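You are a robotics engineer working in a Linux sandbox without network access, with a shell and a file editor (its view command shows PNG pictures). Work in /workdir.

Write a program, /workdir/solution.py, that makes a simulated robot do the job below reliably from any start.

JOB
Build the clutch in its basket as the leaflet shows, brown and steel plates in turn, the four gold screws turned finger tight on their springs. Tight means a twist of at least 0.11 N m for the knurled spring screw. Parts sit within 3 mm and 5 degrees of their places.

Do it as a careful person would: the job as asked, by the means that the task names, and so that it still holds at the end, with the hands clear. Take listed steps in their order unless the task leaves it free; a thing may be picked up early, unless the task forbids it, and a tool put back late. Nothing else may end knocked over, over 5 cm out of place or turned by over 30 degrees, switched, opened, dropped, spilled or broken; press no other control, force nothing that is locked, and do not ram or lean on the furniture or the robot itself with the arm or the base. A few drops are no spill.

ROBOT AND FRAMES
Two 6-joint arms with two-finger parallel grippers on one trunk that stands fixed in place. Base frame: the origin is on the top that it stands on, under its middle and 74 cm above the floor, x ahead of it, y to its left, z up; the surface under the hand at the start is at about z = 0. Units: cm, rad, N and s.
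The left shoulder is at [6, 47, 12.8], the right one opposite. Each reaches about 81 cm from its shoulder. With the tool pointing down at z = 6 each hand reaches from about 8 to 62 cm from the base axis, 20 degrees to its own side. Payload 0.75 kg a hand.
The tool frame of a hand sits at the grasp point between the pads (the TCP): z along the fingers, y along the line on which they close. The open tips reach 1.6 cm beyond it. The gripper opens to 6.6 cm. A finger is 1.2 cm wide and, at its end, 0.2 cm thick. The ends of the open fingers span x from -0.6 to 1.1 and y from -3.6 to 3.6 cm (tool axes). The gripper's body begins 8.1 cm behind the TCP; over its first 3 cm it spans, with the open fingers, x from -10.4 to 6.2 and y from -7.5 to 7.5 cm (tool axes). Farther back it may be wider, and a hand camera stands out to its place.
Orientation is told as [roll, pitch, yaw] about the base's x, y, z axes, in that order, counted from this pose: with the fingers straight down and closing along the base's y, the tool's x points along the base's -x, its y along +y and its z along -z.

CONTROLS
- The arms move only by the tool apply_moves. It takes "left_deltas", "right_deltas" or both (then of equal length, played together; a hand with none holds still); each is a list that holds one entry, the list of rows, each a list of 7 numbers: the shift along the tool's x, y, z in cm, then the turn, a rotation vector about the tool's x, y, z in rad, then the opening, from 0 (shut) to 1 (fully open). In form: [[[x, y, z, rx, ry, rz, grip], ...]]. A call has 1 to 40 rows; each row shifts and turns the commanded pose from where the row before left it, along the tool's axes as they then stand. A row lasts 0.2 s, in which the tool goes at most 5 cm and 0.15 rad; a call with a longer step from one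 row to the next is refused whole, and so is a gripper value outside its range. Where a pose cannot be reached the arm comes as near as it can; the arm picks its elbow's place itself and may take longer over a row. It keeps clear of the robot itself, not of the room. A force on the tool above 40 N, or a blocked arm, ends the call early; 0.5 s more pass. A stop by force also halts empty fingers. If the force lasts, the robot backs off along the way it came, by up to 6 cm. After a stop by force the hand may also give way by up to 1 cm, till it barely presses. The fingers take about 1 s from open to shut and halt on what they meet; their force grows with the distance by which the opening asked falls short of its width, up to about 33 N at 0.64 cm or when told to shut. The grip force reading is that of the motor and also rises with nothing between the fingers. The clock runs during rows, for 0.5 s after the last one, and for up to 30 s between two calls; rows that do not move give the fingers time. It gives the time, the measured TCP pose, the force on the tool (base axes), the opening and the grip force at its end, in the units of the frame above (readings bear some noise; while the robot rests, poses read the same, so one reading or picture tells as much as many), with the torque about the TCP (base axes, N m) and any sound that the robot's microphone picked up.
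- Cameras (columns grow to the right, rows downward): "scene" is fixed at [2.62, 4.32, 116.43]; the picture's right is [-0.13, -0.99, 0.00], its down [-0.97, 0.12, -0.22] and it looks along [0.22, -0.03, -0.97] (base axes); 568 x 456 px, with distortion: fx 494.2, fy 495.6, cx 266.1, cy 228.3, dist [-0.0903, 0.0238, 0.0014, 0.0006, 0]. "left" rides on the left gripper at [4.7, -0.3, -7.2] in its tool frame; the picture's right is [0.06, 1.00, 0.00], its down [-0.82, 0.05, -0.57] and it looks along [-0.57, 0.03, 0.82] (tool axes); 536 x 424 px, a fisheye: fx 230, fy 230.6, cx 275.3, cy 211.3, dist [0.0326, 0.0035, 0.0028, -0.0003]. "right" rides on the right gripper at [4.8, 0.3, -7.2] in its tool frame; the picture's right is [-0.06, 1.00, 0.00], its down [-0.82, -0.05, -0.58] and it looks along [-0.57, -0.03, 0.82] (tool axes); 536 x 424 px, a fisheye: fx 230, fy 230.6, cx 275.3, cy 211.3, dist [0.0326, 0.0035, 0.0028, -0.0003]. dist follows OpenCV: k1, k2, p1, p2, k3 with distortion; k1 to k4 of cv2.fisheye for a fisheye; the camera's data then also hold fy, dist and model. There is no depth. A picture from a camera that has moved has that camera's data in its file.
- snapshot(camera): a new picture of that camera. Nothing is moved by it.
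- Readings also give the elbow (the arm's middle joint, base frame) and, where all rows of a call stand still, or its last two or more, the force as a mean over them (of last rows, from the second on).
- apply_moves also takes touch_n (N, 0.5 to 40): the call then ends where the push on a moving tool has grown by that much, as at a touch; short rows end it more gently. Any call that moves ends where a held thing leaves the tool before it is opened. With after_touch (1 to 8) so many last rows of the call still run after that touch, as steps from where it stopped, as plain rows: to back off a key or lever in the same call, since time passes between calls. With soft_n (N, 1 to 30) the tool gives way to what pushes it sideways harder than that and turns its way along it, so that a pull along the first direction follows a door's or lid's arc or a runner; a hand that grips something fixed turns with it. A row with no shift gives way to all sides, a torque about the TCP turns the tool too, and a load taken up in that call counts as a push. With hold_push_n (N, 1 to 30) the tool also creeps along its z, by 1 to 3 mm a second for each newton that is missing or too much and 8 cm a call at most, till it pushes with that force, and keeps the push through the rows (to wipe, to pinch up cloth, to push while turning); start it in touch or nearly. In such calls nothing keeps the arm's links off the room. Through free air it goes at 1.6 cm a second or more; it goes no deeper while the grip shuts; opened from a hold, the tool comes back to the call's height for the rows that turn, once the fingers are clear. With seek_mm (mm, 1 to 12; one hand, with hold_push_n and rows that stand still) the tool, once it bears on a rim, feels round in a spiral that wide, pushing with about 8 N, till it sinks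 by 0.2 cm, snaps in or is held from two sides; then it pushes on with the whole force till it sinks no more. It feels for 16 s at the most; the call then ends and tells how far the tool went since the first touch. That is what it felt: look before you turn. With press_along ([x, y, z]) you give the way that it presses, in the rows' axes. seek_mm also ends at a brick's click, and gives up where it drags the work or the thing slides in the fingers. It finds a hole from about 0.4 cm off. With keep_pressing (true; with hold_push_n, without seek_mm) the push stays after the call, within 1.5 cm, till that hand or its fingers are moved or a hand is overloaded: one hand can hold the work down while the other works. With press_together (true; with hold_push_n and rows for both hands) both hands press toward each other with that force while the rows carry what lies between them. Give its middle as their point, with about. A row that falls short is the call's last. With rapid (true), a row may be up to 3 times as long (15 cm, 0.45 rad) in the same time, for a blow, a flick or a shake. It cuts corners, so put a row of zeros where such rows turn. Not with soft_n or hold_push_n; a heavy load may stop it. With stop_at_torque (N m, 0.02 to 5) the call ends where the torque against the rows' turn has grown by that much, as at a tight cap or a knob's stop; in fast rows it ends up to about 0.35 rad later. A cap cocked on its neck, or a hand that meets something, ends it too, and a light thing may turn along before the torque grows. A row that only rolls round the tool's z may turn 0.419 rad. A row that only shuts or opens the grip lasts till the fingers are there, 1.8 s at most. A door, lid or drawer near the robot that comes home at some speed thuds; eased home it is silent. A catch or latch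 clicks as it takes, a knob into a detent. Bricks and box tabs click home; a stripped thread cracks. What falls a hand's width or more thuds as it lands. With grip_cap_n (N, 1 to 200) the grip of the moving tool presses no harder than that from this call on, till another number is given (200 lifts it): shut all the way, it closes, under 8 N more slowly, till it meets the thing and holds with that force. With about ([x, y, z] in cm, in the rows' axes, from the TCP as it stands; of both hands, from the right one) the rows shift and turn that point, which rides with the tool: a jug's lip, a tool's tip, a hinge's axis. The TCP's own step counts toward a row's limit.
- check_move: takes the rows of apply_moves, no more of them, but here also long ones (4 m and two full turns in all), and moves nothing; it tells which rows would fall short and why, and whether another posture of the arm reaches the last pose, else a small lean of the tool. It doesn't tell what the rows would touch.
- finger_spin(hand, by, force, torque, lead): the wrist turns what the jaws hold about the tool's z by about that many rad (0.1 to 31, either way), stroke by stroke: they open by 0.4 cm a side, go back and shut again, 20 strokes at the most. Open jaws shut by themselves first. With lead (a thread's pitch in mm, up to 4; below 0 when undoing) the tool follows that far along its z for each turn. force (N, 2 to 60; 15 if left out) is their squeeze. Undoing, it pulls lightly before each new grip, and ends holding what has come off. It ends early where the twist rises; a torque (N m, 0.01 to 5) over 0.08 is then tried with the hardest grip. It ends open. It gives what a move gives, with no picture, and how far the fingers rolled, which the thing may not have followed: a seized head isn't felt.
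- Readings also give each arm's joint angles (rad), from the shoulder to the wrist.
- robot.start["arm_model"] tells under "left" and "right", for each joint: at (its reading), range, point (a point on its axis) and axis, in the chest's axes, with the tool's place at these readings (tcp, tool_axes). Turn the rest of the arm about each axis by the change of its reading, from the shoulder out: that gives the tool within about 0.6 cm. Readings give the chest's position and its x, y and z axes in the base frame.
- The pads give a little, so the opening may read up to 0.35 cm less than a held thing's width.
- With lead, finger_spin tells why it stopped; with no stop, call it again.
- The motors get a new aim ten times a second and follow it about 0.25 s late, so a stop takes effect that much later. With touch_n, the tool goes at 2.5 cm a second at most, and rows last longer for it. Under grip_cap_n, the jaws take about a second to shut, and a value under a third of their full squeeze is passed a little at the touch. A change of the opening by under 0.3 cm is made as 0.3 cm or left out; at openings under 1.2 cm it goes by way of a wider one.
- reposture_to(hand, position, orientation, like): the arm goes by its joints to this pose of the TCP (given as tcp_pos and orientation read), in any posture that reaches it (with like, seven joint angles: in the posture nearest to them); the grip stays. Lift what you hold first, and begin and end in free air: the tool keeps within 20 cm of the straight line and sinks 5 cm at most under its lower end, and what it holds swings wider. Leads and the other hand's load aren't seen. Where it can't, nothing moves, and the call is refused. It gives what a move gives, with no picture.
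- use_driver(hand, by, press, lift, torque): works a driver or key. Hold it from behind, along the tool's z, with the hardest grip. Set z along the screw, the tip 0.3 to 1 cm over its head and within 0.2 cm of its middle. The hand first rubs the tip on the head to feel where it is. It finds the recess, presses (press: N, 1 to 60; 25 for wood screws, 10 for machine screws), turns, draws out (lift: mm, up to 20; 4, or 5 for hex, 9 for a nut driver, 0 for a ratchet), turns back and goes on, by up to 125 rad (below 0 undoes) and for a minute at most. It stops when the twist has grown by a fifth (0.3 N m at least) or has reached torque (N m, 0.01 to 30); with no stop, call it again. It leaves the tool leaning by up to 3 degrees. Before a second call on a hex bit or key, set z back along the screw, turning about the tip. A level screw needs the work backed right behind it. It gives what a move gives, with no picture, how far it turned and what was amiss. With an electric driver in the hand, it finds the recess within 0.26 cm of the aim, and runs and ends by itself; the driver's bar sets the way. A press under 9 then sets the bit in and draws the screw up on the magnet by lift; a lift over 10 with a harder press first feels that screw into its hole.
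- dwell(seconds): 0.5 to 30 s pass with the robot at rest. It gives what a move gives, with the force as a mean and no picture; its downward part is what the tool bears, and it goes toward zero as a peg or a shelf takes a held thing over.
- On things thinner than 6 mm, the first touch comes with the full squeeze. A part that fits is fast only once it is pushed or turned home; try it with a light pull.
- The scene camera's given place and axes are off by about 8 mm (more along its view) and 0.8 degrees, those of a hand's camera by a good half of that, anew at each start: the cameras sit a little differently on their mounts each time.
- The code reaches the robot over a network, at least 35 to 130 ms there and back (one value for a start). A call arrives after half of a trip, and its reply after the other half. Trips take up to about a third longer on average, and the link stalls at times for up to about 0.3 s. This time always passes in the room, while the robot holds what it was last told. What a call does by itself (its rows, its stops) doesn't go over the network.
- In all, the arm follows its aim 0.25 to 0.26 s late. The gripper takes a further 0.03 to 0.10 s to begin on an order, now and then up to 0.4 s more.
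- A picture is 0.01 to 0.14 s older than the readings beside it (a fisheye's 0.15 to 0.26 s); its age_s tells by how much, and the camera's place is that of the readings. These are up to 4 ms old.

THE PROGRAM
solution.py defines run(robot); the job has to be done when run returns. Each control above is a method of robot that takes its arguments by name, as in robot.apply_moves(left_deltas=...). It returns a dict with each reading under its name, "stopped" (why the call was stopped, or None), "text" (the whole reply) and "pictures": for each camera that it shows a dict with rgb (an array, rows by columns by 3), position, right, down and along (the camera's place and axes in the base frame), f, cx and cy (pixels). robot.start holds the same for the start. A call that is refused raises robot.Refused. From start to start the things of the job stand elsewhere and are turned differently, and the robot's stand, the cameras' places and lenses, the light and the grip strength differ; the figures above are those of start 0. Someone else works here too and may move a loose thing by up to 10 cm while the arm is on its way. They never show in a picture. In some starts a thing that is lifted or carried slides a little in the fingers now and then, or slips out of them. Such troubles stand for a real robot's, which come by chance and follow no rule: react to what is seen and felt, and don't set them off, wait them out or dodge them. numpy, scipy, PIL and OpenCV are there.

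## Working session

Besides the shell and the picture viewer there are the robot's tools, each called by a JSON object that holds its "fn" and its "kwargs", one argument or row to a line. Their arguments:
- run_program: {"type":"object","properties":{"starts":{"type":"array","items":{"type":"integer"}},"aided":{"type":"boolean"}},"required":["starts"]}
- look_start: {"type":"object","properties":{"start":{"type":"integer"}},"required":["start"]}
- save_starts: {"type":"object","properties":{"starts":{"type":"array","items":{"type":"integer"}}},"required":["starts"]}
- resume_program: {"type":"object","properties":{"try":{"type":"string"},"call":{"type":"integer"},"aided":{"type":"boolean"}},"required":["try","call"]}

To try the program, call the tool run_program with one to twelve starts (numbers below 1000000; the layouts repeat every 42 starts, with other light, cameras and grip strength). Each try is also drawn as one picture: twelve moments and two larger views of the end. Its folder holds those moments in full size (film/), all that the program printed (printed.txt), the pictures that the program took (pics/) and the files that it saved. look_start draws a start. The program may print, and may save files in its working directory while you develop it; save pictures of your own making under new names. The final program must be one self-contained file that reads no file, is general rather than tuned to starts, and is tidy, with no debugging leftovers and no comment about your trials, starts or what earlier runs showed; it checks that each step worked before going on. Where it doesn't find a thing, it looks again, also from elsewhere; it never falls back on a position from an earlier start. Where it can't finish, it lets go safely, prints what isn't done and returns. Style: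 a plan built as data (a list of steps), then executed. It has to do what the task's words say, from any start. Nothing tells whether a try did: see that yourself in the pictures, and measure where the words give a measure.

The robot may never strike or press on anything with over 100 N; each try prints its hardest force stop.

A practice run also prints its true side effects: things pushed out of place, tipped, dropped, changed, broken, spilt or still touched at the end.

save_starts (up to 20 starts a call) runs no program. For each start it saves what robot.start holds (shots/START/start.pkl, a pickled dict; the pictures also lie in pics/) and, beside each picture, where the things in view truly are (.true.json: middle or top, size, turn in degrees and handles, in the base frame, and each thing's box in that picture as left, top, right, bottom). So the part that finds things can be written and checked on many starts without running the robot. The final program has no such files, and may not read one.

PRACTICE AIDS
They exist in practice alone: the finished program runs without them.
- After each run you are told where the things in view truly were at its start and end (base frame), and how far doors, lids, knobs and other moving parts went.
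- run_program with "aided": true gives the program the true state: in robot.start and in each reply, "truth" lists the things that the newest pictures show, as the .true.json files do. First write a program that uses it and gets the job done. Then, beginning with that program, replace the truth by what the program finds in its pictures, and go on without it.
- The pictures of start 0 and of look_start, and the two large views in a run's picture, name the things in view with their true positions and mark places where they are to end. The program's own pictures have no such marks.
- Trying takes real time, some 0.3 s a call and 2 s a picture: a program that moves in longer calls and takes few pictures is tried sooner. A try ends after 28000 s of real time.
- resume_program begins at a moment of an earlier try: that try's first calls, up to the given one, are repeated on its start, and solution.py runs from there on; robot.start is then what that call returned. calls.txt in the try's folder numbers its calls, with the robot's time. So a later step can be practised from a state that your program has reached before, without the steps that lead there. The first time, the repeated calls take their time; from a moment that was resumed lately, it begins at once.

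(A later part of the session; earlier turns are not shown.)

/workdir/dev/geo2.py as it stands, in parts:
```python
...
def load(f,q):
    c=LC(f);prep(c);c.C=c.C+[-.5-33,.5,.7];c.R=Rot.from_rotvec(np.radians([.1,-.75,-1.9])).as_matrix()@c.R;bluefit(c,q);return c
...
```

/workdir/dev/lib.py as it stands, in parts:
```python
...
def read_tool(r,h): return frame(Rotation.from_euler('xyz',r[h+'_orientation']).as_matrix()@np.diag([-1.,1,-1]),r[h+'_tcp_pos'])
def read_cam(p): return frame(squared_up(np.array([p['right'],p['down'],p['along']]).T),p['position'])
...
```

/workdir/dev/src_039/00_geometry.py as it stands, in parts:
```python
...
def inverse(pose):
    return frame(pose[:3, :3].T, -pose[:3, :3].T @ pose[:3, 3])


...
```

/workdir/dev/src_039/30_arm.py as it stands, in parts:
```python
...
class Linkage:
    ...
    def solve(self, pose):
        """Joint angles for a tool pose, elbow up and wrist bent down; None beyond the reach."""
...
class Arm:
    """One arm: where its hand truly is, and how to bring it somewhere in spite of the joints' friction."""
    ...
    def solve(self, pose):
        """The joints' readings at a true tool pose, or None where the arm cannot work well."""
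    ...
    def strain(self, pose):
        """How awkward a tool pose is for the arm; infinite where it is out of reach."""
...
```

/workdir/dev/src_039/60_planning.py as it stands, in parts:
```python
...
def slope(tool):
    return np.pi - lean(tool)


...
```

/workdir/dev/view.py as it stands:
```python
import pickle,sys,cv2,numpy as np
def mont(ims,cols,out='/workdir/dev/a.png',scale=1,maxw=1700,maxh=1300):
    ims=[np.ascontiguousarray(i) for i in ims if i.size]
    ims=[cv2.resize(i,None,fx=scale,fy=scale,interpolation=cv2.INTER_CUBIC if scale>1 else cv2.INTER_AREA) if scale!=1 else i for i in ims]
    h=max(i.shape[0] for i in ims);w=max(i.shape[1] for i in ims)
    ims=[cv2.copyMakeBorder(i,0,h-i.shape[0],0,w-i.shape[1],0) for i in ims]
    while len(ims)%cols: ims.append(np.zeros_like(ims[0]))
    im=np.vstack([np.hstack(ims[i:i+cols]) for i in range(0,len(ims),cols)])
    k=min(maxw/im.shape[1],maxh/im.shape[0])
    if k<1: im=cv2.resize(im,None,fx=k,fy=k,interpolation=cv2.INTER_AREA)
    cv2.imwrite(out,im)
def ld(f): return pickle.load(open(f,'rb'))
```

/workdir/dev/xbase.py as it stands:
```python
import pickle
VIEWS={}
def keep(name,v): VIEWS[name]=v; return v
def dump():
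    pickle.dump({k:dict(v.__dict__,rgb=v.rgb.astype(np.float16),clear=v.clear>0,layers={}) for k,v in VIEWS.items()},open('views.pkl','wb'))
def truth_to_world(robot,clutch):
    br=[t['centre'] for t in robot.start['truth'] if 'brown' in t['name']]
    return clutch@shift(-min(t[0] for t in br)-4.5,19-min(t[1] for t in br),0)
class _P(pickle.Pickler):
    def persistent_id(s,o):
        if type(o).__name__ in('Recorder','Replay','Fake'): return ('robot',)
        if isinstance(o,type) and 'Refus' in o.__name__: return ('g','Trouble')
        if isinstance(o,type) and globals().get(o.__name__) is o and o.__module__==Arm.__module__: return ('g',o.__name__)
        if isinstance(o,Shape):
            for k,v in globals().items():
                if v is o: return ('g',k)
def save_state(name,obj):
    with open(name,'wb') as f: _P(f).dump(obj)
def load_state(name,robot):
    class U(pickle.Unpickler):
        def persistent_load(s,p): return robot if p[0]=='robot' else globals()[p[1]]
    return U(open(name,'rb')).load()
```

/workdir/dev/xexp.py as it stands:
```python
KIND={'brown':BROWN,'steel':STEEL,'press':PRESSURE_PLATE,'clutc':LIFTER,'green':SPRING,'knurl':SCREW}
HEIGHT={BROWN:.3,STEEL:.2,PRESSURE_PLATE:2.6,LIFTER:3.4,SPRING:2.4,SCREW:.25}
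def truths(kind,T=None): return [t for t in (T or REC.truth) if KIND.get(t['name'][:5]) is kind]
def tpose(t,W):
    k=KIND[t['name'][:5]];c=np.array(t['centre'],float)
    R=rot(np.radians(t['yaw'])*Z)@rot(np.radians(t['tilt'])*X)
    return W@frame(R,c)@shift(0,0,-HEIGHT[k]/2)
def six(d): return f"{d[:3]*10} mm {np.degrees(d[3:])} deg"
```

{"fn": "run_program", "kwargs": {
  "starts": [129034,762563,588449,85515,782396,174571]
}}

```text
start 129034: the program ran to its end; ended at 2406 s after 1326 calls; force stops 0; side effects: none; picture: runs/039_start129034/film.png
truly, at the start (base frame, cm): brown friction plate middle [23.5, 24.0, 1.5], turned -90.0 degrees; steel clutch plate middle [29.2, -10.6, 1.0], turned -90.0 degrees; brown friction plate middle [23.5, 40.0, 1.5], turned -90.0 degrees; steel clutch plate middle [14.8, -31.9, 0.3], turned -61.0 degrees; brown friction plate middle [39.5, 24.0, 1.5], turned -90.0 degrees; clutch lifter middle [40.7, -1.2, 1.7], turned -5.0 degrees; pressure plate middle [43.1, 45.0, 1.3], turned 142.0 degrees; green clutch spring middle [45.6, 4.3, 1.2], turned -155.0 degrees; green clutch spring middle [46.5, -1.5, 1.2], turned -153.0 degrees; green clutch spring middle [48.3, -26.2, 1.2], turned 104.0 degrees; green clutch spring middle [12.1, 0.1, 1.2], turned 160.0 degrees; knurled spring screw middle [44.6, -10.2, 1.4], turned 167.0 degrees; knurled spring screw middle [47.5, -39.7, 1.2], turned -106.0 degrees; knurled spring screw middle [6.5, -31.5, 1.2], turned 146.0 degrees; knurled spring screw middle [47.3, -30.8, 1.2], turned 161.0 degrees; leaflet middle [62.9, -2.8, 13.3], turned -90.0 degrees
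truly, at the end (base frame, cm): brown friction plate middle [28.1, 5.0, 5.8], turned -180.0 degrees; clutch lifter middle [28.0, 5.0, 6.3], turned 10.0 degrees; pressure plate middle [28.0, 5.0, 7.2], turned 90.0 degrees; green clutch spring middle [26.0, 3.0, 8.0], turned 121.0 degrees; green clutch spring middle [26.1, 7.0, 8.0], turned -157.0 degrees; green clutch spring middle [29.9, 3.1, 8.0], turned 177.0 degrees; green clutch spring middle [29.9, 6.9, 8.0], turned -170.0 degrees; knurled spring screw middle [29.9, 6.9, 9.4], turned -102.0 degrees; knurled spring screw middle [29.9, 3.1, 9.4], turned 22.0 degrees; knurled spring screw middle [26.1, 3.1, 9.4], turned -164.0 degrees; knurled spring screw middle [26.1, 6.9, 9.4], turned 61.0 degrees
first brown plate: the left arm was stopped: stopped in row 11 (left hand): the held thing left the tool; the commanded pose is now the measured one
spring 2: the left arm was stopped: stopped in row 8 (left hand): the held thing left the tool; the commanded pose is now the measured one
spring 2: the spring cannot be gripped where it lies

start 762563: the program ran to its end; ended at 2466 s after 1480 calls; force stops 0; side effects: none; picture: runs/039_start762563/film.png
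truly, at the start (base frame, cm): brown friction plate middle [28.5, 19.0, 1.5], turned -90.0 degrees; steel clutch plate middle [20.9, -16.0, 0.8], turned -114.0 degrees; brown friction plate middle [28.5, 35.0, 1.5], turned -90.0 degrees; steel clutch plate middle [27.1, -34.6, 1.4], turned -90.0 degrees; brown friction plate middle [44.5, 19.0, 1.5], turned -90.0 degrees; clutch lifter middle [46.1, -5.0, 1.7], turned -33.0 degrees; pressure plate middle [42.9, 37.6, 1.3], turned -3.0 degrees; green clutch spring middle [42.4, -26.0, 1.2], turned -75.0 degrees; green clutch spring middle [52.9, -14.8, 1.2], turned 9.0 degrees; green clutch spring middle [40.5, -32.2, 1.2], turned 127.0 degrees; green clutch spring middle [37.2, -37.1, 1.2], turned 96.0 degrees; knurled spring screw middle [27.3, -42.2, 1.2], turned 25.0 degrees; knurled spring screw middle [26.0, -18.5, 2.4], turned 61.0 degrees; knurled spring screw middle [19.5, -24.2, 1.0], turned -54.0 degrees; knurled spring screw middle [45.3, -12.4, 1.2], turned 57.0 degrees; leaflet middle [66.6, 3.2, 13.3], turned -89.0 degrees
truly, at the end (base frame, cm): brown friction plate middle [33.0, 0.0, 4.8], turned 180.0 degrees; brown friction plate middle [33.0, 0.0, 5.8], turned -179.0 degrees; brown friction plate middle [33.0, 0.0, 5.3], turned -91.0 degrees; clutch lifter middle [33.0, 0.0, 6.3], turned -33.0 degrees; pressure plate middle [33.0, 0.0, 7.2], turned -90.0 degrees; green clutch spring middle [34.9, 2.0, 8.0], turned -45.0 degrees; green clutch spring middle [31.0, -1.9, 8.0], turned 157.0 degrees; green clutch spring middle [34.9, -1.9, 8.0], turned -178.0 degrees; knurled spring screw middle [34.9, -1.9, 9.4], turned -64.0 degrees; knurled spring screw middle [31.1, -1.9, 9.4], turned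 87.0 degrees; knurled spring screw middle [31.1, 1.9, 9.4], turned 98.0 degrees; knurled spring screw middle [34.9, 1.9, 9.4], turned -153.0 degrees
second brown plate: the left arm was stopped: stopped in row 6 (left hand): the held thing left the tool; the commanded pose is now the measured one
second brown plate: the left arm was stopped: stopped in row 16 (left hand): the held thing left the tool; the commanded pose is now the measured one
tightening screw 1: the screw's head slid out of the fingers

start 588449: the program ran to its end; ended at 2189 s after 1285 calls; force stops 0; side effects: none; picture: runs/039_start588449/film.png
truly, at the start (base frame, cm): brown friction plate middle [23.5, 14.0, 1.5], turned -90.0 degrees; steel clutch plate middle [23.5, -24.0, 1.4], turned -90.0 degrees; brown friction plate middle [23.5, 30.0, 1.5], turned -90.0 degrees; steel clutch plate middle [25.1, -41.0, 1.4], turned -93.0 degrees; brown friction plate middle [39.5, 14.0, 1.5], turned -90.0 degrees; clutch lifter middle [32.7, -20.1, 1.7], turned 117.0 degrees; pressure plate middle [41.2, 40.9, 1.3], turned -130.0 degrees; green clutch spring middle [45.2, 1.4, 1.2], turned 177.0 degrees; green clutch spring middle [38.6, -25.8, 1.2], turned -88.0 degrees; green clutch spring middle [47.1, -33.6, 1.2], turned 84.0 degrees; green clutch spring middle [9.5, -25.4, 1.2], turned 133.0 degrees; knurled spring screw middle [16.7, -19.7, 1.2], turned 59.0 degrees; knurled spring screw middle [27.7, -41.1, 0.9], turned 139.0 degrees; knurled spring screw middle [40.4, -6.6, 1.2], turned -109.0 degrees; knurled spring screw middle [39.8, -48.7, 1.2], turned -85.0 degrees; leaflet middle [59.7, -4.1, 13.3], turned -84.0 degrees
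truly, at the end (base frame, cm): brown friction plate middle [28.0, -5.0, 4.8], turned -90.0 degrees; brown friction plate middle [28.0, -5.0, 5.8], turned 180.0 degrees; brown friction plate middle [28.0, -5.0, 5.3], turned -90.0 degrees; clutch lifter middle [28.0, -5.0, 6.3], turned 124.0 degrees; pressure plate middle [28.0, -4.9, 7.2], turned 180.0 degrees; green clutch spring middle [29.9, -3.0, 8.0], turned 146.0 degrees; green clutch spring middle [26.0, -3.1, 8.0], turned -2.0 degrees; green clutch spring middle [29.9, -6.9, 8.0], turned -173.0 degrees; green clutch spring middle [26.1, -6.9, 8.0], turned 116.0 degrees; knurled spring screw middle [26.1, -3.1, 9.4], turned -153.0 degrees; knurled spring screw middle [26.1, -6.9, 9.4], turned 60.0 degrees; knurled spring screw middle [29.9, -3.1, 9.4], turned -15.0 degrees; knurled spring screw middle [29.9, -6.9, 9.4], turned -39.0 degrees

start 85515: the program ran to its end; ended at 2114 s after 1289 calls; force stops 0; side effects: none; picture: runs/039_start85515/film.png
truly, at the start (base frame, cm): brown friction plate middle [23.5, 29.0, 1.5], turned -90.0 degrees; steel clutch plate middle [23.7, -9.4, 1.4], turned -93.0 degrees; brown friction plate middle [23.5, 45.0, 1.5], turned -90.0 degrees; steel clutch plate middle [23.5, -25.0, 1.4], turned -90.0 degrees; brown friction plate middle [39.5, 29.0, 1.5], turned -90.0 degrees; clutch lifter middle [14.6, -9.7, 1.7], turned -78.0 degrees; pressure plate middle [54.0, 47.5, 1.3], turned 31.0 degrees; green clutch spring middle [15.4, 5.9, 1.2], turned -97.0 degrees; green clutch spring middle [17.2, -1.1, 1.2], turned -5.0 degrees; green clutch spring middle [38.5, -33.6, 1.2], turned 9.0 degrees; green clutch spring middle [13.4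, -23.8, 1.2], turned -152.0 degrees; knurled spring screw middle [32.0, 2.9, 2.1], turned 163.0 degrees; knurled spring screw middle [47.1, -19.4, 1.2], turned -81.0 degrees; knurled spring screw middle [45.9, -22.4, 1.2], turned 149.0 degrees; knurled spring screw middle [27.2, -34.5, 1.2], turned 31.0 degrees; leaflet middle [61.1, 16.6, 13.3], turned -95.0 degrees
truly, at the end (base frame, cm): brown friction plate middle [27.9, 10.0, 5.8], turned 180.0 degrees; brown friction plate middle [28.0, 10.0, 5.3], turned 180.0 degrees; clutch lifter middle [28.0, 10.0, 6.3], turned -53.0 degrees; pressure plate middle [28.0, 10.1, 7.2], turned -90.0 degrees; green clutch spring middle [29.9, 12.0, 8.0], turned -127.0 degrees; green clutch spring middle [29.8, 8.1, 8.0], turned 138.0 degrees; green clutch spring middle [26.1, 8.1, 8.0], turned 100.0 degrees; knurled spring screw middle [29.9, 11.9, 9.4], turned -33.0 degrees; knurled spring screw middle [26.1, 11.9, 9.4], turned 93.0 degrees; knurled spring screw middle [26.1, 8.1, 9.4], turned -40.0 degrees; knurled spring screw middle [29.9, 8.1, 9.4], turned -108.0 degrees

start 782396: the program ran to its end; ended at 2324 s after 1274 calls; force stops 0; side effects: none; picture: runs/039_start782396/film.png
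truly, at the start (base frame, cm): brown friction plate middle [18.5, 19.0, 1.5], turned -90.0 degrees; steel clutch plate middle [18.5, -19.9, 1.4], turned -88.0 degrees; brown friction plate middle [18.5, 35.0, 1.5], turned -90.0 degrees; steel clutch plate middle [25.8, -40.0, 0.8], turned -78.0 degrees; brown friction plate middle [34.5, 19.0, 1.5], turned -90.0 degrees; clutch lifter middle [37.3, 6.2, 1.7], turned -96.0 degrees; pressure plate middle [41.3, 37.5, 1.3], turned 27.0 degrees; green clutch spring middle [36.8, -0.1, 1.2], turned -61.0 degrees; green clutch spring middle [41.4, -9.8, 1.2], turned 137.0 degrees; green clutch spring middle [42.1, -25.3, 1.2], turned 63.0 degrees; green clutch spring middle [35.8, -9.0, 1.2], turned -82.0 degrees; knurled spring screw middle [12.2, -8.7, 0.9], turned -101.0 degrees; knurled spring screw middle [18.4, -37.7, 1.5], turned -147.0 degrees; knurled spring screw middle [16.1, -17.8, 2.3], turned 12.0 degrees; knurled spring screw middle [43.0, -0.4, 1.2], turned 99.0 degrees; leaflet middle [55.9, 0.8, 13.3], turned -89.0 degrees
truly, at the end (base frame, cm): brown friction plate middle [23.0, 0.0, 4.8], turned -180.0 degrees; brown friction plate middle [23.0, 0.0, 5.8], turned -180.0 degrees; brown friction plate middle [23.0, 0.0, 5.3], turned -179.0 degrees; clutch lifter middle [23.0, 0.0, 6.3], turned -100.0 degrees; pressure plate middle [23.0, 0.0, 7.2], turned -90.0 degrees; green clutch spring middle [24.9, 1.9, 8.0], turned -106.0 degrees; green clutch spring middle [21.1, -1.9, 8.0], turned 166.0 degrees; green clutch spring middle [25.0, -1.9, 8.0], turned 138.0 degrees; green clutch spring middle [21.1, 2.0, 8.0], turned -18.0 degrees; knurled spring screw middle [24.9, 1.9, 9.4], turned 173.0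 degrees; knurled spring screw middle [24.9, -1.9, 9.4], turned 20.0 degrees; knurled spring screw middle [21.1, -1.9, 9.4], turned -37.0 degrees; knurled spring screw middle [21.1, 1.9, 9.4], turned -66.0 degrees
first steel plate: the steel plate is not where it was
second steel plate: the steel plate is not where it was

start 174571: the program ran to its end; ended at 2434 s after 1442 calls; force stops 0; side effects: none; picture: runs/039_start174571/film.png
truly, at the start (base frame, cm): brown friction plate middle [28.5, 9.0, 1.5], turned -90.0 degrees; steel clutch plate middle [14.5, -17.7, 0.1], turned -121.0 degrees; brown friction plate middle [28.5, 25.0, 1.5], turned -90.0 degrees; steel clutch plate middle [30.0, -43.8, 1.4], turned -87.0 degrees; brown friction plate middle [44.5, 9.0, 1.5], turned -90.0 degrees; clutch lifter middle [44.1, -58.9, 1.7], turned 73.0 degrees; pressure plate middle [48.9, 36.2, 1.3], turned 66.0 degrees; green clutch spring middle [49.8, -7.4, 1.2], turned 3.0 degrees; green clutch spring middle [52.4, -16.1, 1.2], turned -167.0 degrees; green clutch spring middle [38.9, -40.4, 1.2], turned 147.0 degrees; green clutch spring middle [48.3, -2.5, 1.2], turned -53.0 degrees; knurled spring screw middle [38.9, -16.8, 2.1], turned -81.0 degrees; knurled spring screw middle [25.4, -21.0, 1.0], turned -164.0 degrees; knurled spring screw middle [44.3, -35.3, 1.2], turned -38.0 degrees; knurled spring screw middle [27.0, -44.7, 1.3], turned -13.0 degrees
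truly, at the end (base frame, cm): brown friction plate middle [33.0, -10.0, 4.8], turned 0.0 degrees; brown friction plate middle [33.0, -10.0, 5.8], turned 90.0 degrees; brown friction plate middle [33.0, -10.0, 5.3], turned -180.0 degrees; pressure plate middle [33.0, -10.0, 7.2], turned 90.0 degrees; green clutch spring middle [34.9, -8.1, 8.0], turned 65.0 degrees; green clutch spring middle [31.0, -11.9, 8.0], turned -136.0 degrees; green clutch spring middle [34.9, -11.9, 8.0], turned -124.0 degrees; green clutch spring middle [31.0, -8.1, 8.0], turned -10.0 degrees; knurled spring screw middle [34.9, -8.1, 9.4], turned -77.0 degrees; knurled spring screw middle [31.1, -8.1, 9.4], turned -67.0 degrees; knurled spring screw middle [15.8, 0.0, 1.2], turned -152.0 degrees; knurled spring screw middle [31.1, -11.9, 9.4], turned -56.0 degrees
second brown plate: the right arm was stopped: stopped in row 15 (right hand): the held thing left the tool; the commanded pose is now the measured one
second brown plate: the brown plate is not in its place
second steel plate: the right arm was stopped: stopped in row 29 (right hand): the held thing left the tool; the commanded pose is now the measured one
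pressure plate: the left arm was stopped: stopped in row 6 (left hand): the held thing left the tool; the commanded pose is now the measured one
screw 1: the screw has swung in the fingers
screw 4: the left arm fell short of its aim
screw 4: the left arm cannot reach a pose
screw 4: the left arm cannot reach a pose
screw 4: the left arm cannot reach a pose
screw 4: the left arm cannot reach a pose
screw 4: the left arm cannot reach a pose
screw 4: the left arm cannot reach a pose
screw 4: the left arm cannot reach a pose
screw 4: the left arm cannot reach a pose
screw 4: the left arm cannot reach a pose
screw 4: the left arm cannot reach a pose
screw 4: the left arm cannot reach a pose
screw 4: the left arm cannot reach a pose
Stopped: gave up on screw 4. Not done: screw 4, tightening screw 4.
```

View /workdir/runs/039_start174571/film.png

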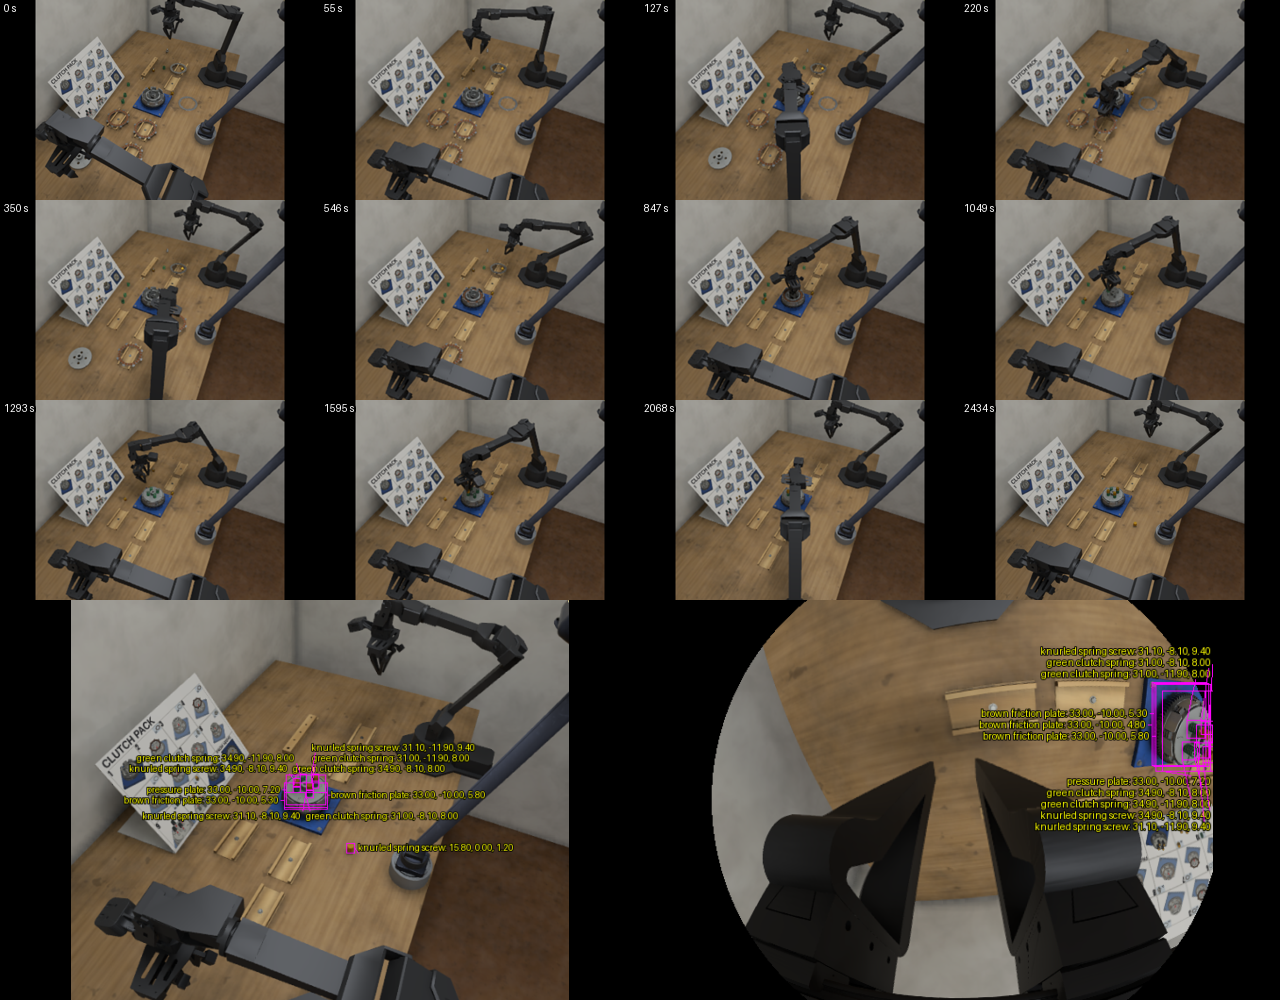

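```bash
cd /workdir/runs/039_start174571; ls; ls pics | tail -24 | tr '\n' ' '; tail -5 calls.txt | cut -c1-400; wc calls.txt
```

```text
calls.txt
film
film.png
pics
printed.txt
solution.py
892_left.json 892_left.png 905_left.json 905_left.png 907_left.json 907_left.png 915_left.json 915_left.png 922_left.json 922_left.png 929_left.json 929_left.png 937_left.json 937_left.png 944_left.json 944_left.png 951_left.json 951_left.png 961_left.json 961_left.png 967_left.json 967_left.png 972_right.json 972_right.png 1435 2424.3 s apply_moves
1436 2425.3 s apply_moves
1437 2426.2 s apply_moves
1438 2428.0 s apply_moves
1439 2434.1 s apply_moves
 1439  5756 35066 calls.txt
```

```bash
cd /workdir/runs/039_start174571; tail -75 calls.txt | awk '{printf "%s %s %s; ", $1,$2,substr($4,1,5)}'; echo; ls pics/*.png | sed 's/pics\///' | sort -n | tail -14 | tr '\n' ' '; for f in $(ls pics/*.json | sed 's/pics\///' | sort -n | tail -10); do echo -n "$f "; python -c "
import json,sys
d=json.load(open('pics/$f'));print(d['position'],d['along'],d['down'])"; done
```

```text
1365 2312.7 apply; 1366 2312.7 snaps; 1367 2321.7 apply; 1368 2325.4 apply; 1369 2325.4 snaps; 1370 2326.4 repos; 1371 2328.3 apply; 1372 2330.3 apply; 1373 2331.4 apply; 1374 2333.4 apply; 1375 2335.5 apply; 1376 2337.5 apply; 1377 2337.5 snaps; 1378 2339.7 apply; 1379 2341.6 apply; 1380 2343.6 apply; 1381 2345.5 apply; 1382 2347.7 apply; 1383 2349.6 apply; 1384 2349.7 snaps; 1385 2351.6 apply; 1386 2353.5 apply; 1387 2355.7 apply; 1388 2357.6 apply; 1389 2359.6 apply; 1390 2361.5 apply; 1391 2361.6 snaps; 1392 2363.2 apply; 1393 2364.8 apply; 1394 2366.8 apply; 1395 2368.9 apply; 1396 2370.8 apply; 1397 2373.0 apply; 1398 2373.0 snaps; 1399 2375.2 apply; 1400 2375.9 repos; 1401 2377.1 apply; 1402 2377.9 repos; 1403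 2379.2 apply; 1404 2380.4 apply; 1405 2381.5 apply; 1406 2382.7 apply; 1407 2383.8 apply; 1408 2385.0 apply; 1409 2386.1 apply; 1410 2387.3 apply; 1411 2388.4 apply; 1412 2389.6 apply; 1413 2390.7 apply; 1414 2391.9 apply; 1415 2393.0 apply; 1416 2394.2 apply; 1417 2395.3 apply; 1418 2396.5 apply; 1419 2397.6 apply; 1420 2398.8 apply; 1421 2399.9 apply; 1422 2401.1 apply; 1423 2402.2 apply; 1424 2403.4 apply; 1425 2404.5 apply; 1426 2413.2 apply; 1427 2415.2 apply; 1428 2415.2 snaps; 1429 2416.0 repos; 1430 2418.2 apply; 1431 2419.5 apply; 1432 2420.7 apply; 1433 2422.0 apply; 1434 2423.2 apply; 1435 2424.3 apply; 1436 2425.3 apply; 1437 2426.2 apply; 1438 2428.0 apply; 1439 2434.1 apply; 
1398_right.png 1401_right.png 1405_right.png 1413_right.png 1415_right.png 1421_left.png 1425_left.png 1438_left.png 1441_left.png 1449_left.png 1456_left.png 1463_left.png 1470_left.png 1500_left.png 1415_right.json [42.73, 1.79, 21.25] [-0.1943, 0.7685, -0.6097] [0.3884, -0.5105, -0.7672]
1421_left.json [40.95, 20.81, 23.81] [-0.1937, -0.6569, -0.7288] [-0.6273, 0.654, -0.4228]
1425_left.json [41.69, 19.01, 23.42] [-0.2156, -0.6434, -0.7346] [-0.608, 0.6771, -0.4147]
1438_left.json [41.92, 18.27, 22.49] [-0.2276, -0.6722, -0.7046] [-0.5877, 0.6717, -0.451]
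1441_left.json [32.07, -4.92, 18.55] [0.2945, -0.8269, -0.4791] [0.1354, -0.4602, 0.8775]
1449_left.json [32.43, -5.08, 17.25] [0.2832, -0.8256, -0.4881] [0.163, -0.4601, 0.8728]
1456_left.json [32.45, -4.81, 17.12] [0.2764, -0.8165, -0.5069] [0.1625, -0.4802, 0.862]
1463_left.json [32.44, -4.97, 17.35] [0.2774, -0.8117, -0.5139] [0.177, -0.4825, 0.8578]
1470_left.json [32.56, -5.08, 17.06] [0.2682, -0.8114, -0.5192] [0.1731, -0.4896, 0.8546]
1500_left.json [24.35, 2.34, 10.97] [-0.813, -0.2739, -0.5139] [-0.4837, -0.1737, 0.8578]
```

```bash
cd /workdir/dev; cat > t29.py <<'E'
from lib import *
st=pickle.load(open('/workdir/shots/19/start.pkl','rb'))
class R: start=st
a=Arm(R,'left')
p=st['pictures']['left'];mount=inverse(read_tool(st,'left'))@read_cam(p)
for n in (1438,1441,1449,1456,1463,1470,1500):
    d=json.load(open(f'/workdir/runs/039_start174571/pics/{n}_left.json'))
    tool=read_cam(d)@inverse(mount)
    print(n,tool[:3,3],'slope %.2f'%slope(tool),a.linkage.solve(tool),a.strain(tool))
print(a.linkage.limits.T)
ims=[cv2.imread(f'/workdir/runs/039_start174571/pics/{n}_left.png')[::-1,::-1] for n in (1441,1449,1456,1463,1470,1500)]
cv2.imwrite('a.png',np.vstack([np.hstack(ims[:3]),np.hstack(ims[3:])]))
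E
python t29.py
```

```text
1438 [40.098 12.374 16.514] slope 1.25 [0.475 0.178 2.053 1.695 0.876 1.53 ] 0.8116329767267062
1441 [ 34.551 -11.94   14.265] slope 0.46 [ 1.108  0.896  0.497  0.041  1.291 -0.2  ] 1.9472898009197326
1449 [ 34.808 -12.088  12.889] slope 0.45 [ 1.097  0.927  0.482  0.069  1.29  -0.203] 2.0989474092229243
1456 [ 34.77  -11.736  12.599] slope 0.43 [ 1.096  0.931  0.477  0.064  1.312 -0.21 ] 2.147170331643914
1463 [ 34.766 -11.856  12.77 ] slope 0.42 [ 1.096  0.974  0.386  0.068  1.369 -0.196] inf
1470 [ 34.808 -11.961  12.435] slope 0.41 [ 1.095  1.008  0.328  0.071  1.399 -0.205] inf
1500 [17.454  0.044  6.39 ] slope 0.42 [ 1.164  0.539  1.402  0.437  1.274 -1.849] 0.1844629672938897
[[-3.054 -1.815  0.035 -3.054 -1.833 -3.054]
 [ 3.054  1.222  3.107  3.054  2.199  3.054]]
```

View /workdir/dev/a.png

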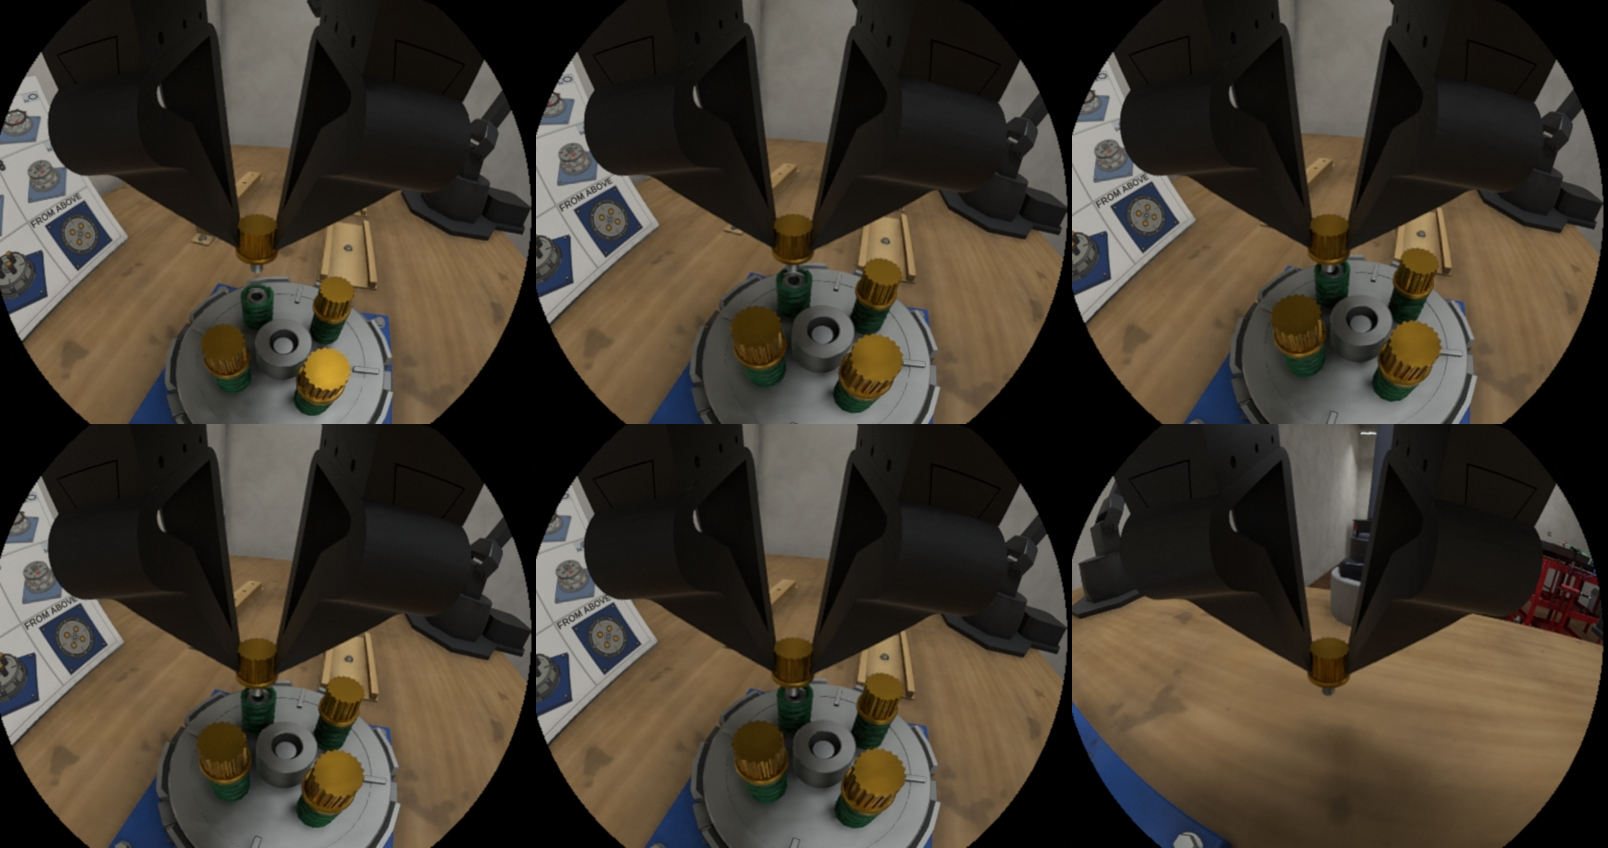

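```bash
cd /workdir/dev; cat > t30.py <<'E'
from lib import *
import os
for d in sorted(glob.glob('/workdir/runs/0[23]*_*')):
    if not os.path.exists(d+'/meta.pkl') or int(os.path.basename(d)[:3])<27: continue
    M=ld(d+'/meta.pkl');out=[];cur=None
    for i,m in enumerate(M):
        if m['angles'][2]<0.68 and (m['load'] or 'fits' in m):
            key=(m['side'],m['load'] or m['fits'][0][0]+'?')
            if cur and cur[0]==key and cur[2]==i-1: cur[2]=i;cur[3].append(m['angles'][2])
            else: cur=[key,i,i,[m['angles'][2]],m['tool'][:3,3]];out.append(cur)
    for k,a,b,bs,p in out: print(os.path.basename(d),k,a,b,np.round(bs,2),np.round(p))
E
python t30.py; grep -l "fell short\|cannot reach" ../runs/0[23]*/printed.txt
```

```text
027_start19 ('left', 'brown plate') 62 63 [0.42 0.64] [32. -5. 13.]
027_start19 ('left', 'brown plate') 69 69 [0.6] [32. -4. 13.]
027_start19 ('left', 'brown plate?') 72 72 [0.22] [32. -4. 15.]
027_start19 ('left', 'screw?') 212 212 [0.64] [ 30. -11.  17.]
027_start30 ('right', 'screw') 166 166 [0.56] [48. -5.  7.]
027_start35 ('right', 'spring') 111 111 [0.47] [35.  3. 14.]
027_start35 ('right', 'spring?') 114 114 [0.59] [36.  3. 15.]
027_start35 ('right', 'screw?') 155 155 [0.64] [35.  3. 17.]
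027_start35 ('left', 'screw') 194 194 [0.63] [35. -2. 14.]
027_start35 ('left', 'screw?') 200 200 [0.47] [36. -2. 17.]
027_start6 ('right', 'screw') 210 210 [0.64] [ 54. -13.   7.]
030_start13 ('left', 'brown plate?') 85 85 [0.68] [23. -6. 13.]
030_start13 ('left', 'screw?') 166 166 [0.52] [30. -3. 17.]
030_start16 ('right', 'steel plate') 80 80 [0.56] [25.  6. 13.]
030_start16 ('right', 'steel plate?') 83 83 [0.66] [25.  6. 13.]
030_start16 ('right', 'screw?') 179 179 [0.46] [32.  8. 17.]
030_start18 ('left', 'brown plate') 63 63 [0.55] [26. -4. 13.]
030_start18 ('left', 'brown plate?') 66 66 [0.51] [26. -4. 13.]
030_start18 ('left', 'brown plate') 81 81 [0.62] [27. -4. 13.]
030_start18 ('left', 'brown plate?') 84 84 [0.51] [27. -5. 13.]
030_start18 ('left', 'pressure plate') 102 104 [0.61 0.61 0.59] [ 27. -10.  14.]
030_start18 ('left', 'pressure plate?') 106 106 [0.53] [ 27. -10.  15.]
030_start3 ('right', 'steel plate') 70 70 [0.49] [28.  5. 13.]
030_start3 ('right', 'steel plate?') 73 73 [0.48] [28.  5. 14.]
031_start2 ('right', 'brown plate?') 89 89 [0.64] [22.  4.  8.]
031_start20 ('left', 'steel plate?') 203 203 [0.67] [22. -0. 22.]
031_start5 ('left', 'brown plate?') 74 74 [0.64] [25. -2. 20.]
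034_start24 ('left', 'brown plate?') 103 103 [0.67] [22. -5. 13.]
034_start24 ('left', 'screw?') 191 191 [0.59] [ 8. -2.  5.]
034_start25 ('right', 'lifter') 95 95 [0.39] [29.  5. 15.]
034_start25 ('right', 'lifter?') 99 99 [0.49] [29.  5. 14.]
034_start25 ('right', 'spring?') 141 141 [0.59] [31.  3. 15.]
034_start26 ('right', 'steel plate') 86 86 [0.53] [24.  6. 13.]
034_start26 ('right', 'steel plate?') 89 89 [0.6] [24.  6. 13.]
034_start26 ('right', 'lifter') 125 125 [0.64] [29.  6. 10.]
034_start27 ('right', 'steel plate?') 111 111 [0.56] [24.  4. 13.]
034_start28 ('right', 'steel plate') 70 70 [0.63] [32.  0. 13.]
034_start28 ('right', 'steel plate?') 73 73 [0.66] [33. -0. 13.]
034_start28 ('right', 'spring?') 123 123 [0.63] [30.  6. 15.]
034_start28 ('right', 'spring?') 132 132 [0.67] [31.  3. 15.]
034_start28 ('right', 'spring?') 140 140 [0.64] [34.  3. 15.]
034_start31 ('right', 'spring') 121 121 [0.5] [46. -1.  8.]
034_start31 ('left', 'screw') 183 183 [0.57] [52.  4.  7.]
035_start32 ('left', 'brown plate?') 82 82 [0.59] [24. -6. 13.]
035_start32 ('left', 'screw?') 172 172 [0.63] [31. -3. 17.]
035_start34 ('right', 'steel plate') 55 55 [0.66] [23.  5. 13.]
035_start34 ('right', 'spring') 113 115 [0.59 0.64 0.58] [30.  7. 12.]
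035_start34 ('right', 'spring') 117 118 [0.66 0.67] [30.  7. 13.]
035_start34 ('right', 'spring') 120 120 [0.65] [30.  7. 13.]
035_start36 ('right', 'lifter?') 86 86 [0.66] [46. -1.  7.]
035_start36 ('right', 'lifter') 87 87 [0.48] [46. -1.  8.]
035_start38 ('right', 'steel plate') 55 55 [0.65] [23.  5. 12.]
035_start38 ('right', 'steel plate?') 58 58 [0.6] [23.  5. 14.]
035_start39 ('right', 'spring') 125 125 [0.57] [35.  6. 14.]
035_start39 ('right', 'screw') 167 167 [0.68] [35.  6. 15.]
035_start39 ('right', 'screw') 169 169 [0.57] [35.  6. 12.]
035_start39 ('right', 'screw') 172 174 [0.66 0.64 0.42] [35.  6. 13.]
035_start39 ('right', 'screw?') 175 175 [0.45] [34.  5. 17.]
035_start41 ('right', 'spring?') 137 137 [0.66] [27.  7. 15.]
035_start41 ('right', 'screw') 200 200 [0.68] [49. -9.  7.]
036_start166 ('right', 'spring') 117 117 [0.67] [36.  2. 14.]
036_start166 ('right', 'spring?') 123 123 [0.62] [36.  2. 15.]
036_start166 ('left', 'screw') 162 162 [0.65] [44. -0.  7.]
036_start166 ('right', 'screw') 167 167 [0.67] [36.  2. 15.]
036_start166 ('right', 'screw?') 175 175 [0.43] [36.  1. 17.]
036_start166 ('left', 'screw?') 223 223 [0.42] [36. -3. 17.]
036_start221 ('right', 'spring') 129 129 [0.64] [36.  3. 14.]
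036_start221 ('right', 'spring') 131 131 [0.47] [36.  3. 13.]
036_start221 ('right', 'spring') 133 133 [0.49] [36.  3. 13.]
036_start221 ('right', 'spring?') 136 136 [0.52] [36.  3. 15.]
036_start301 ('right', 'screw') 79 79 [0.63] [12.  5.  5.]
036_start301 ('right', 'steel plate?') 88 88 [0.66] [22.  5. 13.]
036_start301 ('right', 'spring') 149 149 [0.67] [28.  2. 14.]
036_start301 ('right', 'spring?') 154 154 [0.62] [28.  2. 15.]
036_start462 ('left', 'spring') 148 148 [0.65] [50. -1.  7.]
036_start462 ('left', 'screw?') 232 232 [0.52] [35. -2. 17.]
036_start733 ('left', 'brown plate') 64 69 [0.38 0.63 0.64 0.56 0.57 0.65] [33. -5. 13.]
036_start733 ('left', 'brown plate?') 70 70 [0.46] [32. -4. 14.]
036_start733 ('left', 'brown plate') 94 94 [0.58] [32. -4. 12.]
036_start733 ('left', 'brown plate?') 98 98 [0.54] [32. -5. 13.]
036_start733 ('left', 'screw?') 213 213 [0.63] [30. -8. 17.]
037_start1224 ('right', 'screw') 200 200 [0.6] [ 54. -12.   8.]
037_start1331 ('left', 'brown plate?') 90 90 [0.67] [24. -6. 13.]
037_start1331 ('left', 'screw?') 239 239 [0.67] [31. -8. 17.]
037_start1589 ('right', 'spring') 114 115 [0.62 0.62] [34.  2. 13.]
037_start1589 ('right', 'spring?') 117 117 [0.57] [34.  2. 15.]
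037_start1589 ('left', 'screw?') 172 172 [0.65] [34.  1. 17.]
037_start1740 ('right', 'brown plate?') 94 94 [0.59] [37.  2.  6.]
037_start1740 ('right', 'brown plate') 95 95 [0.6] [36.  2.  8.]
037_start1740 ('left', 'pressure plate') 148 150 [0.55 0.62 0.62] [ 27. -10.  14.]
037_start1740 ('left', 'pressure plate?') 152 152 [0.54] [ 27. -10.  14.]
037_start1740 ('left', 'screw?') 248 248 [0.57] [ 29. -12.  16.]
037_start808 ('right', 'steel plate?') 83 83 [0.67] [23.  6. 14.]
037_start996 ('right', 'spring') 139 139 [0.65] [31.  2. 13.]
037_start996 ('right', 'spring?') 142 142 [0.64] [31.  2. 15.]
037_start996 ('right', 'screw') 162 162 [0.58] [48. -5.  7.]
038_start2100 ('right', 'spring') 128 128 [0.68] [49. -0.  7.]
038_start2100 ('left', 'screw') 201 201 [0.64] [35. -2. 15.]
038_start2100 ('left', 'screw?') 209 209 [0.59] [36. -2. 17.]
038_start2143 ('right', 'lifter') 104 104 [0.57] [28.  5. 15.]
038_start2143 ('right', 'lifter?') 108 108 [0.43] [28.  5. 13.]
038_start2143 ('right', 'spring?') 193 193 [0.57] [29.  3. 15.]
038_start2143 ('left', 'screw?') 228 228 [0.61] [ 9. -3.  5.]
038_start2186 ('right', 'spring') 121 121 [0.67] [34.  3. 14.]
038_start2186 ('right', 'spring?') 126 126 [0.46] [35.  2. 15.]
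038_start2186 ('right', 'spring?') 161 161 [0.67] [34. -1. 15.]
038_start2316 ('right', 'screw') 216 216 [0.63] [ 54. -12.   7.]
../runs/022_start0/printed.txt
../runs/023_start0/printed.txt
../runs/025_start0/printed.txt
../runs/027_start19/printed.txt
../runs/028_start35/printed.txt
../runs/032_start22/printed.txt
../runs/032_start9/printed.txt
../runs/033_start18/printed.txt
../runs/036_start733/printed.txt
../runs/039_start174571/printed.txt
```

```bash
cd /workdir; grep -H "fell short\|cannot reach" runs/02[78]*/printed.txt runs/03[2-8]*/printed.txt | cut -c1-150; grep -H -B6 -A3 "fell short\|cannot reach" runs/036_start733/log.txt runs/027_start19/log.txt runs/028_start35/log.txt | cut -d: -f2- | cut -c1-210
```

```text
runs/027_start19/printed.txt:second brown plate: the left arm fell short of its aim
runs/027_start19/printed.txt:tightening screw 2: the right arm fell short of its aim
runs/028_start35/printed.txt:X right undo the right arm fell short of its aim
runs/028_start35/printed.txt:    raise Stopped(f"the {self.side} arm fell short of its aim")
runs/028_start35/printed.txt:<run_path>.Stopped: the right arm fell short of its aim
runs/028_start35/printed.txt:    raise Trouble(f"the {self.side} arm cannot reach a pose")
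runs/028_start35/printed.txt:<run_path>.Trouble: the right arm cannot reach a pose
runs/032_start22/printed.txt:screw 3: the right arm fell short of its aim
runs/032_start22/printed.txt:screw 3: the right arm fell short of its aim
runs/032_start9/printed.txt:screw 3: the left arm cannot reach a pose
runs/033_start18/printed.txt:screw 3: the left arm fell short of its aim
runs/033_start18/printed.txt:screw 3: the left arm fell short of its aim
runs/036_start733/printed.txt:screw 1: the left arm cannot reach a pose
runs/036_start733/log.txt-[739 v180] press (0.3 -0.6 11.6 mm|-1.1 -1.9 -2.5) None
runs/036_start733/log.txt-[740 v181] hold (5.1 -0.2 4.3 mm|1.5 26.1 -0.2) w 1.44 [162] max 0.84 n69 truth err [ 1.  -1.9  1.2] tilt 24/26 yaw 19
runs/036_start733/log.txt-[740 v181]  clutch (0.6 -0.5 0.1 mm|0.0 0.0 0.2) 0.79 n159 part at (4.7 -10.0 97.0 mm|-22.2 -14.5 2.1)
runs/036_start733/log.txt-[740 v181] lowered False
runs/036_start733/log.txt-[743 v182] hold (-0.1 -0.1 0.0 mm|0.5 -1.0 0.2) w 1.44 [9] max 0.85 n55 truth err [ 1.2 -1.   0.5] tilt 24/26 yaw 19
runs/036_start733/log.txt-[743 v182]  clutch (0.4 -0.6 -0.1 mm|0.1 0.0 0.2) 0.80 n193 part at (5.0 -9.8 113.5 mm|-21.2 -14.4 2.8)
[743 v182] TROUBLE the left arm cannot reach a pose in ['g', 'lower', 'go', 'g', 'move'] [9] max 0.85 n55
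runs/036_start733/log.txt-[747 v182] PUT DOWN at [18.   0.   1.1] lean 0.00
runs/036_start733/log.txt-[749 v183] hold (-0.8 -0.0 1.0 mm|0.7 -3.4 -0.1) w 1.44 [9] max 0.84 n55 truth err [0.1 0.1 1.2] tilt 2/3 yaw -16
runs/036_start733/log.txt-[764 v185] locate screw [ 24.7 -20.3   1. ] score 0.86 truth err [0.5 0.3 0.4] tilt 97/96 yaw -164
--
runs/027_start19/log.txt-[197 v69]  clutch (-0.0 0.0 -0.1 mm|0.0 0.0 0.0) 0.89 n254 part at (-1.5 -0.6 112.7 mm|-0.1 -0.1 0.2)
runs/027_start19/log.txt-[203 v70] hold (0.1 0.1 0.2 mm|-0.1 -0.2 0.1) w 1.89 [9] max 0.73 n98 truth err [-0.6  0.1  0.2] tilt 1/1 yaw 90
runs/027_start19/log.txt-[203 v70]  clutch (-0.1 0.3 -0.5 mm|0.0 -0.0 -0.1) 0.93 n240 part at (-0.5 0.2 73.2 mm|-1.0 -0.5 0.3)
runs/027_start19/log.txt-[204 v71] hold (0.0 -0.0 -0.0 mm|0.0 -0.0 0.0) w 1.89 [9] max 0.72 n98 truth err [-0.6  0.   0.2] tilt 1/1 yaw 90
runs/027_start19/log.txt-[204 v71]  clutch (-0.1 0.3 -0.5 mm|0.0 0.0 -0.1) 0.93 n240 part at (-0.5 0.2 73.2 mm|-1.0 -0.5 0.3)
runs/027_start19/log.txt-[204 v71] lowered True
[209 v71] TROUBLE the left arm fell short of its aim in ['insert', 'rise', 'g', 'move', 'follow'] [9] max 0.72 n98
runs/027_start19/log.txt-[214 v72]  clutch (0.8 -0.8 0.8 mm|-0.2 -0.1 -0.1) 0.93 n360
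runs/027_start19/log.txt-[214 v72] settled (-0.3 0.5 -1.0 mm|-0.3 0.4 0.6) 0.81 0.81 0.54 0.50 0.45 n127 truth err [-0.7 -0.6 -0.5] tilt 0/0 yaw 90
runs/027_start19/log.txt-[214 v72] ===== second steel plate t 393.4 cpu 40
--
runs/027_start19/log.txt-[837 v197] stroke [0.14 0.13] turned 187 gf 28.9 w 1.44 off [10.4 -1.3 -0.3] 
runs/027_start19/log.txt-[846 v197] stroke [0.15 0.07] turned 191 gf 28.9 w 1.44 off [12.2 -2.2  5.3] 
runs/027_start19/log.txt-[855 v197] stroke [0.16 0.1 ] turned 213 gf 29.7 w 1.44 off [10.5 -3.4  1.4] 
runs/027_start19/log.txt-[864 v197] stroke [0.14 0.13] turned 162 gf 29.1 w 1.44 off [13.9 -2.5  2.1] 
runs/027_start19/log.txt-[880 v197] stroke [0.09 0.14] turned 142 gf 29.7 w 1.44 off [13.7 -3.3  3.6] 
runs/027_start19/log.txt-[889 v197] stroke [0.2  0.27] turned 348 gf 29.0 w 1.44 off [ 48.  -23.2   4.9] 
[890 v197] TROUBLE the right arm fell short of its aim in ['g', 'stroke', 'g', 'move', 'follow'] 0.79 0.81 n63
runs/027_start19/log.txt-[897 v198]  clutch (-0.1 0.2 -0.4 mm|-0.0 0.2 -0.0) 0.96 n141
runs/027_start19/log.txt-[903 v198] stroke [0.32 0.1 ] turned 204 gf 29.1 w 1.44 off [0.4 0.1 1.7] 
runs/027_start19/log.txt-[907 v198] stroke [0.32 0.08] turned 0 gf 29.1 w 1.44 off [-0.1  1.6  2.3] 
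--
runs/028_start35/log.txt-[4 v0]  clutch (-0.0 0.4 0.0 mm|-0.0 -0.0 0.0) 0.94 n177
runs/028_start35/log.txt-[17 v0] TROUBLE w 1.74 in ['_run_code', '<module>', 'run', 'run', 'stroke'] 
runs/028_start35/log.txt-[25 v1]  clutch (-0.4 0.7 0.2 mm|0.0 0.1 0.0) 0.96 n171
[81 v1] TROUBLE the right arm fell short of its aim in ['run', 'stroke', 'g', 'move', 'follow'] 
[84 v1] TROUBLE the right arm cannot reach a pose in ['run', 'stroke', 'rise', 'g', 'move'] 
```

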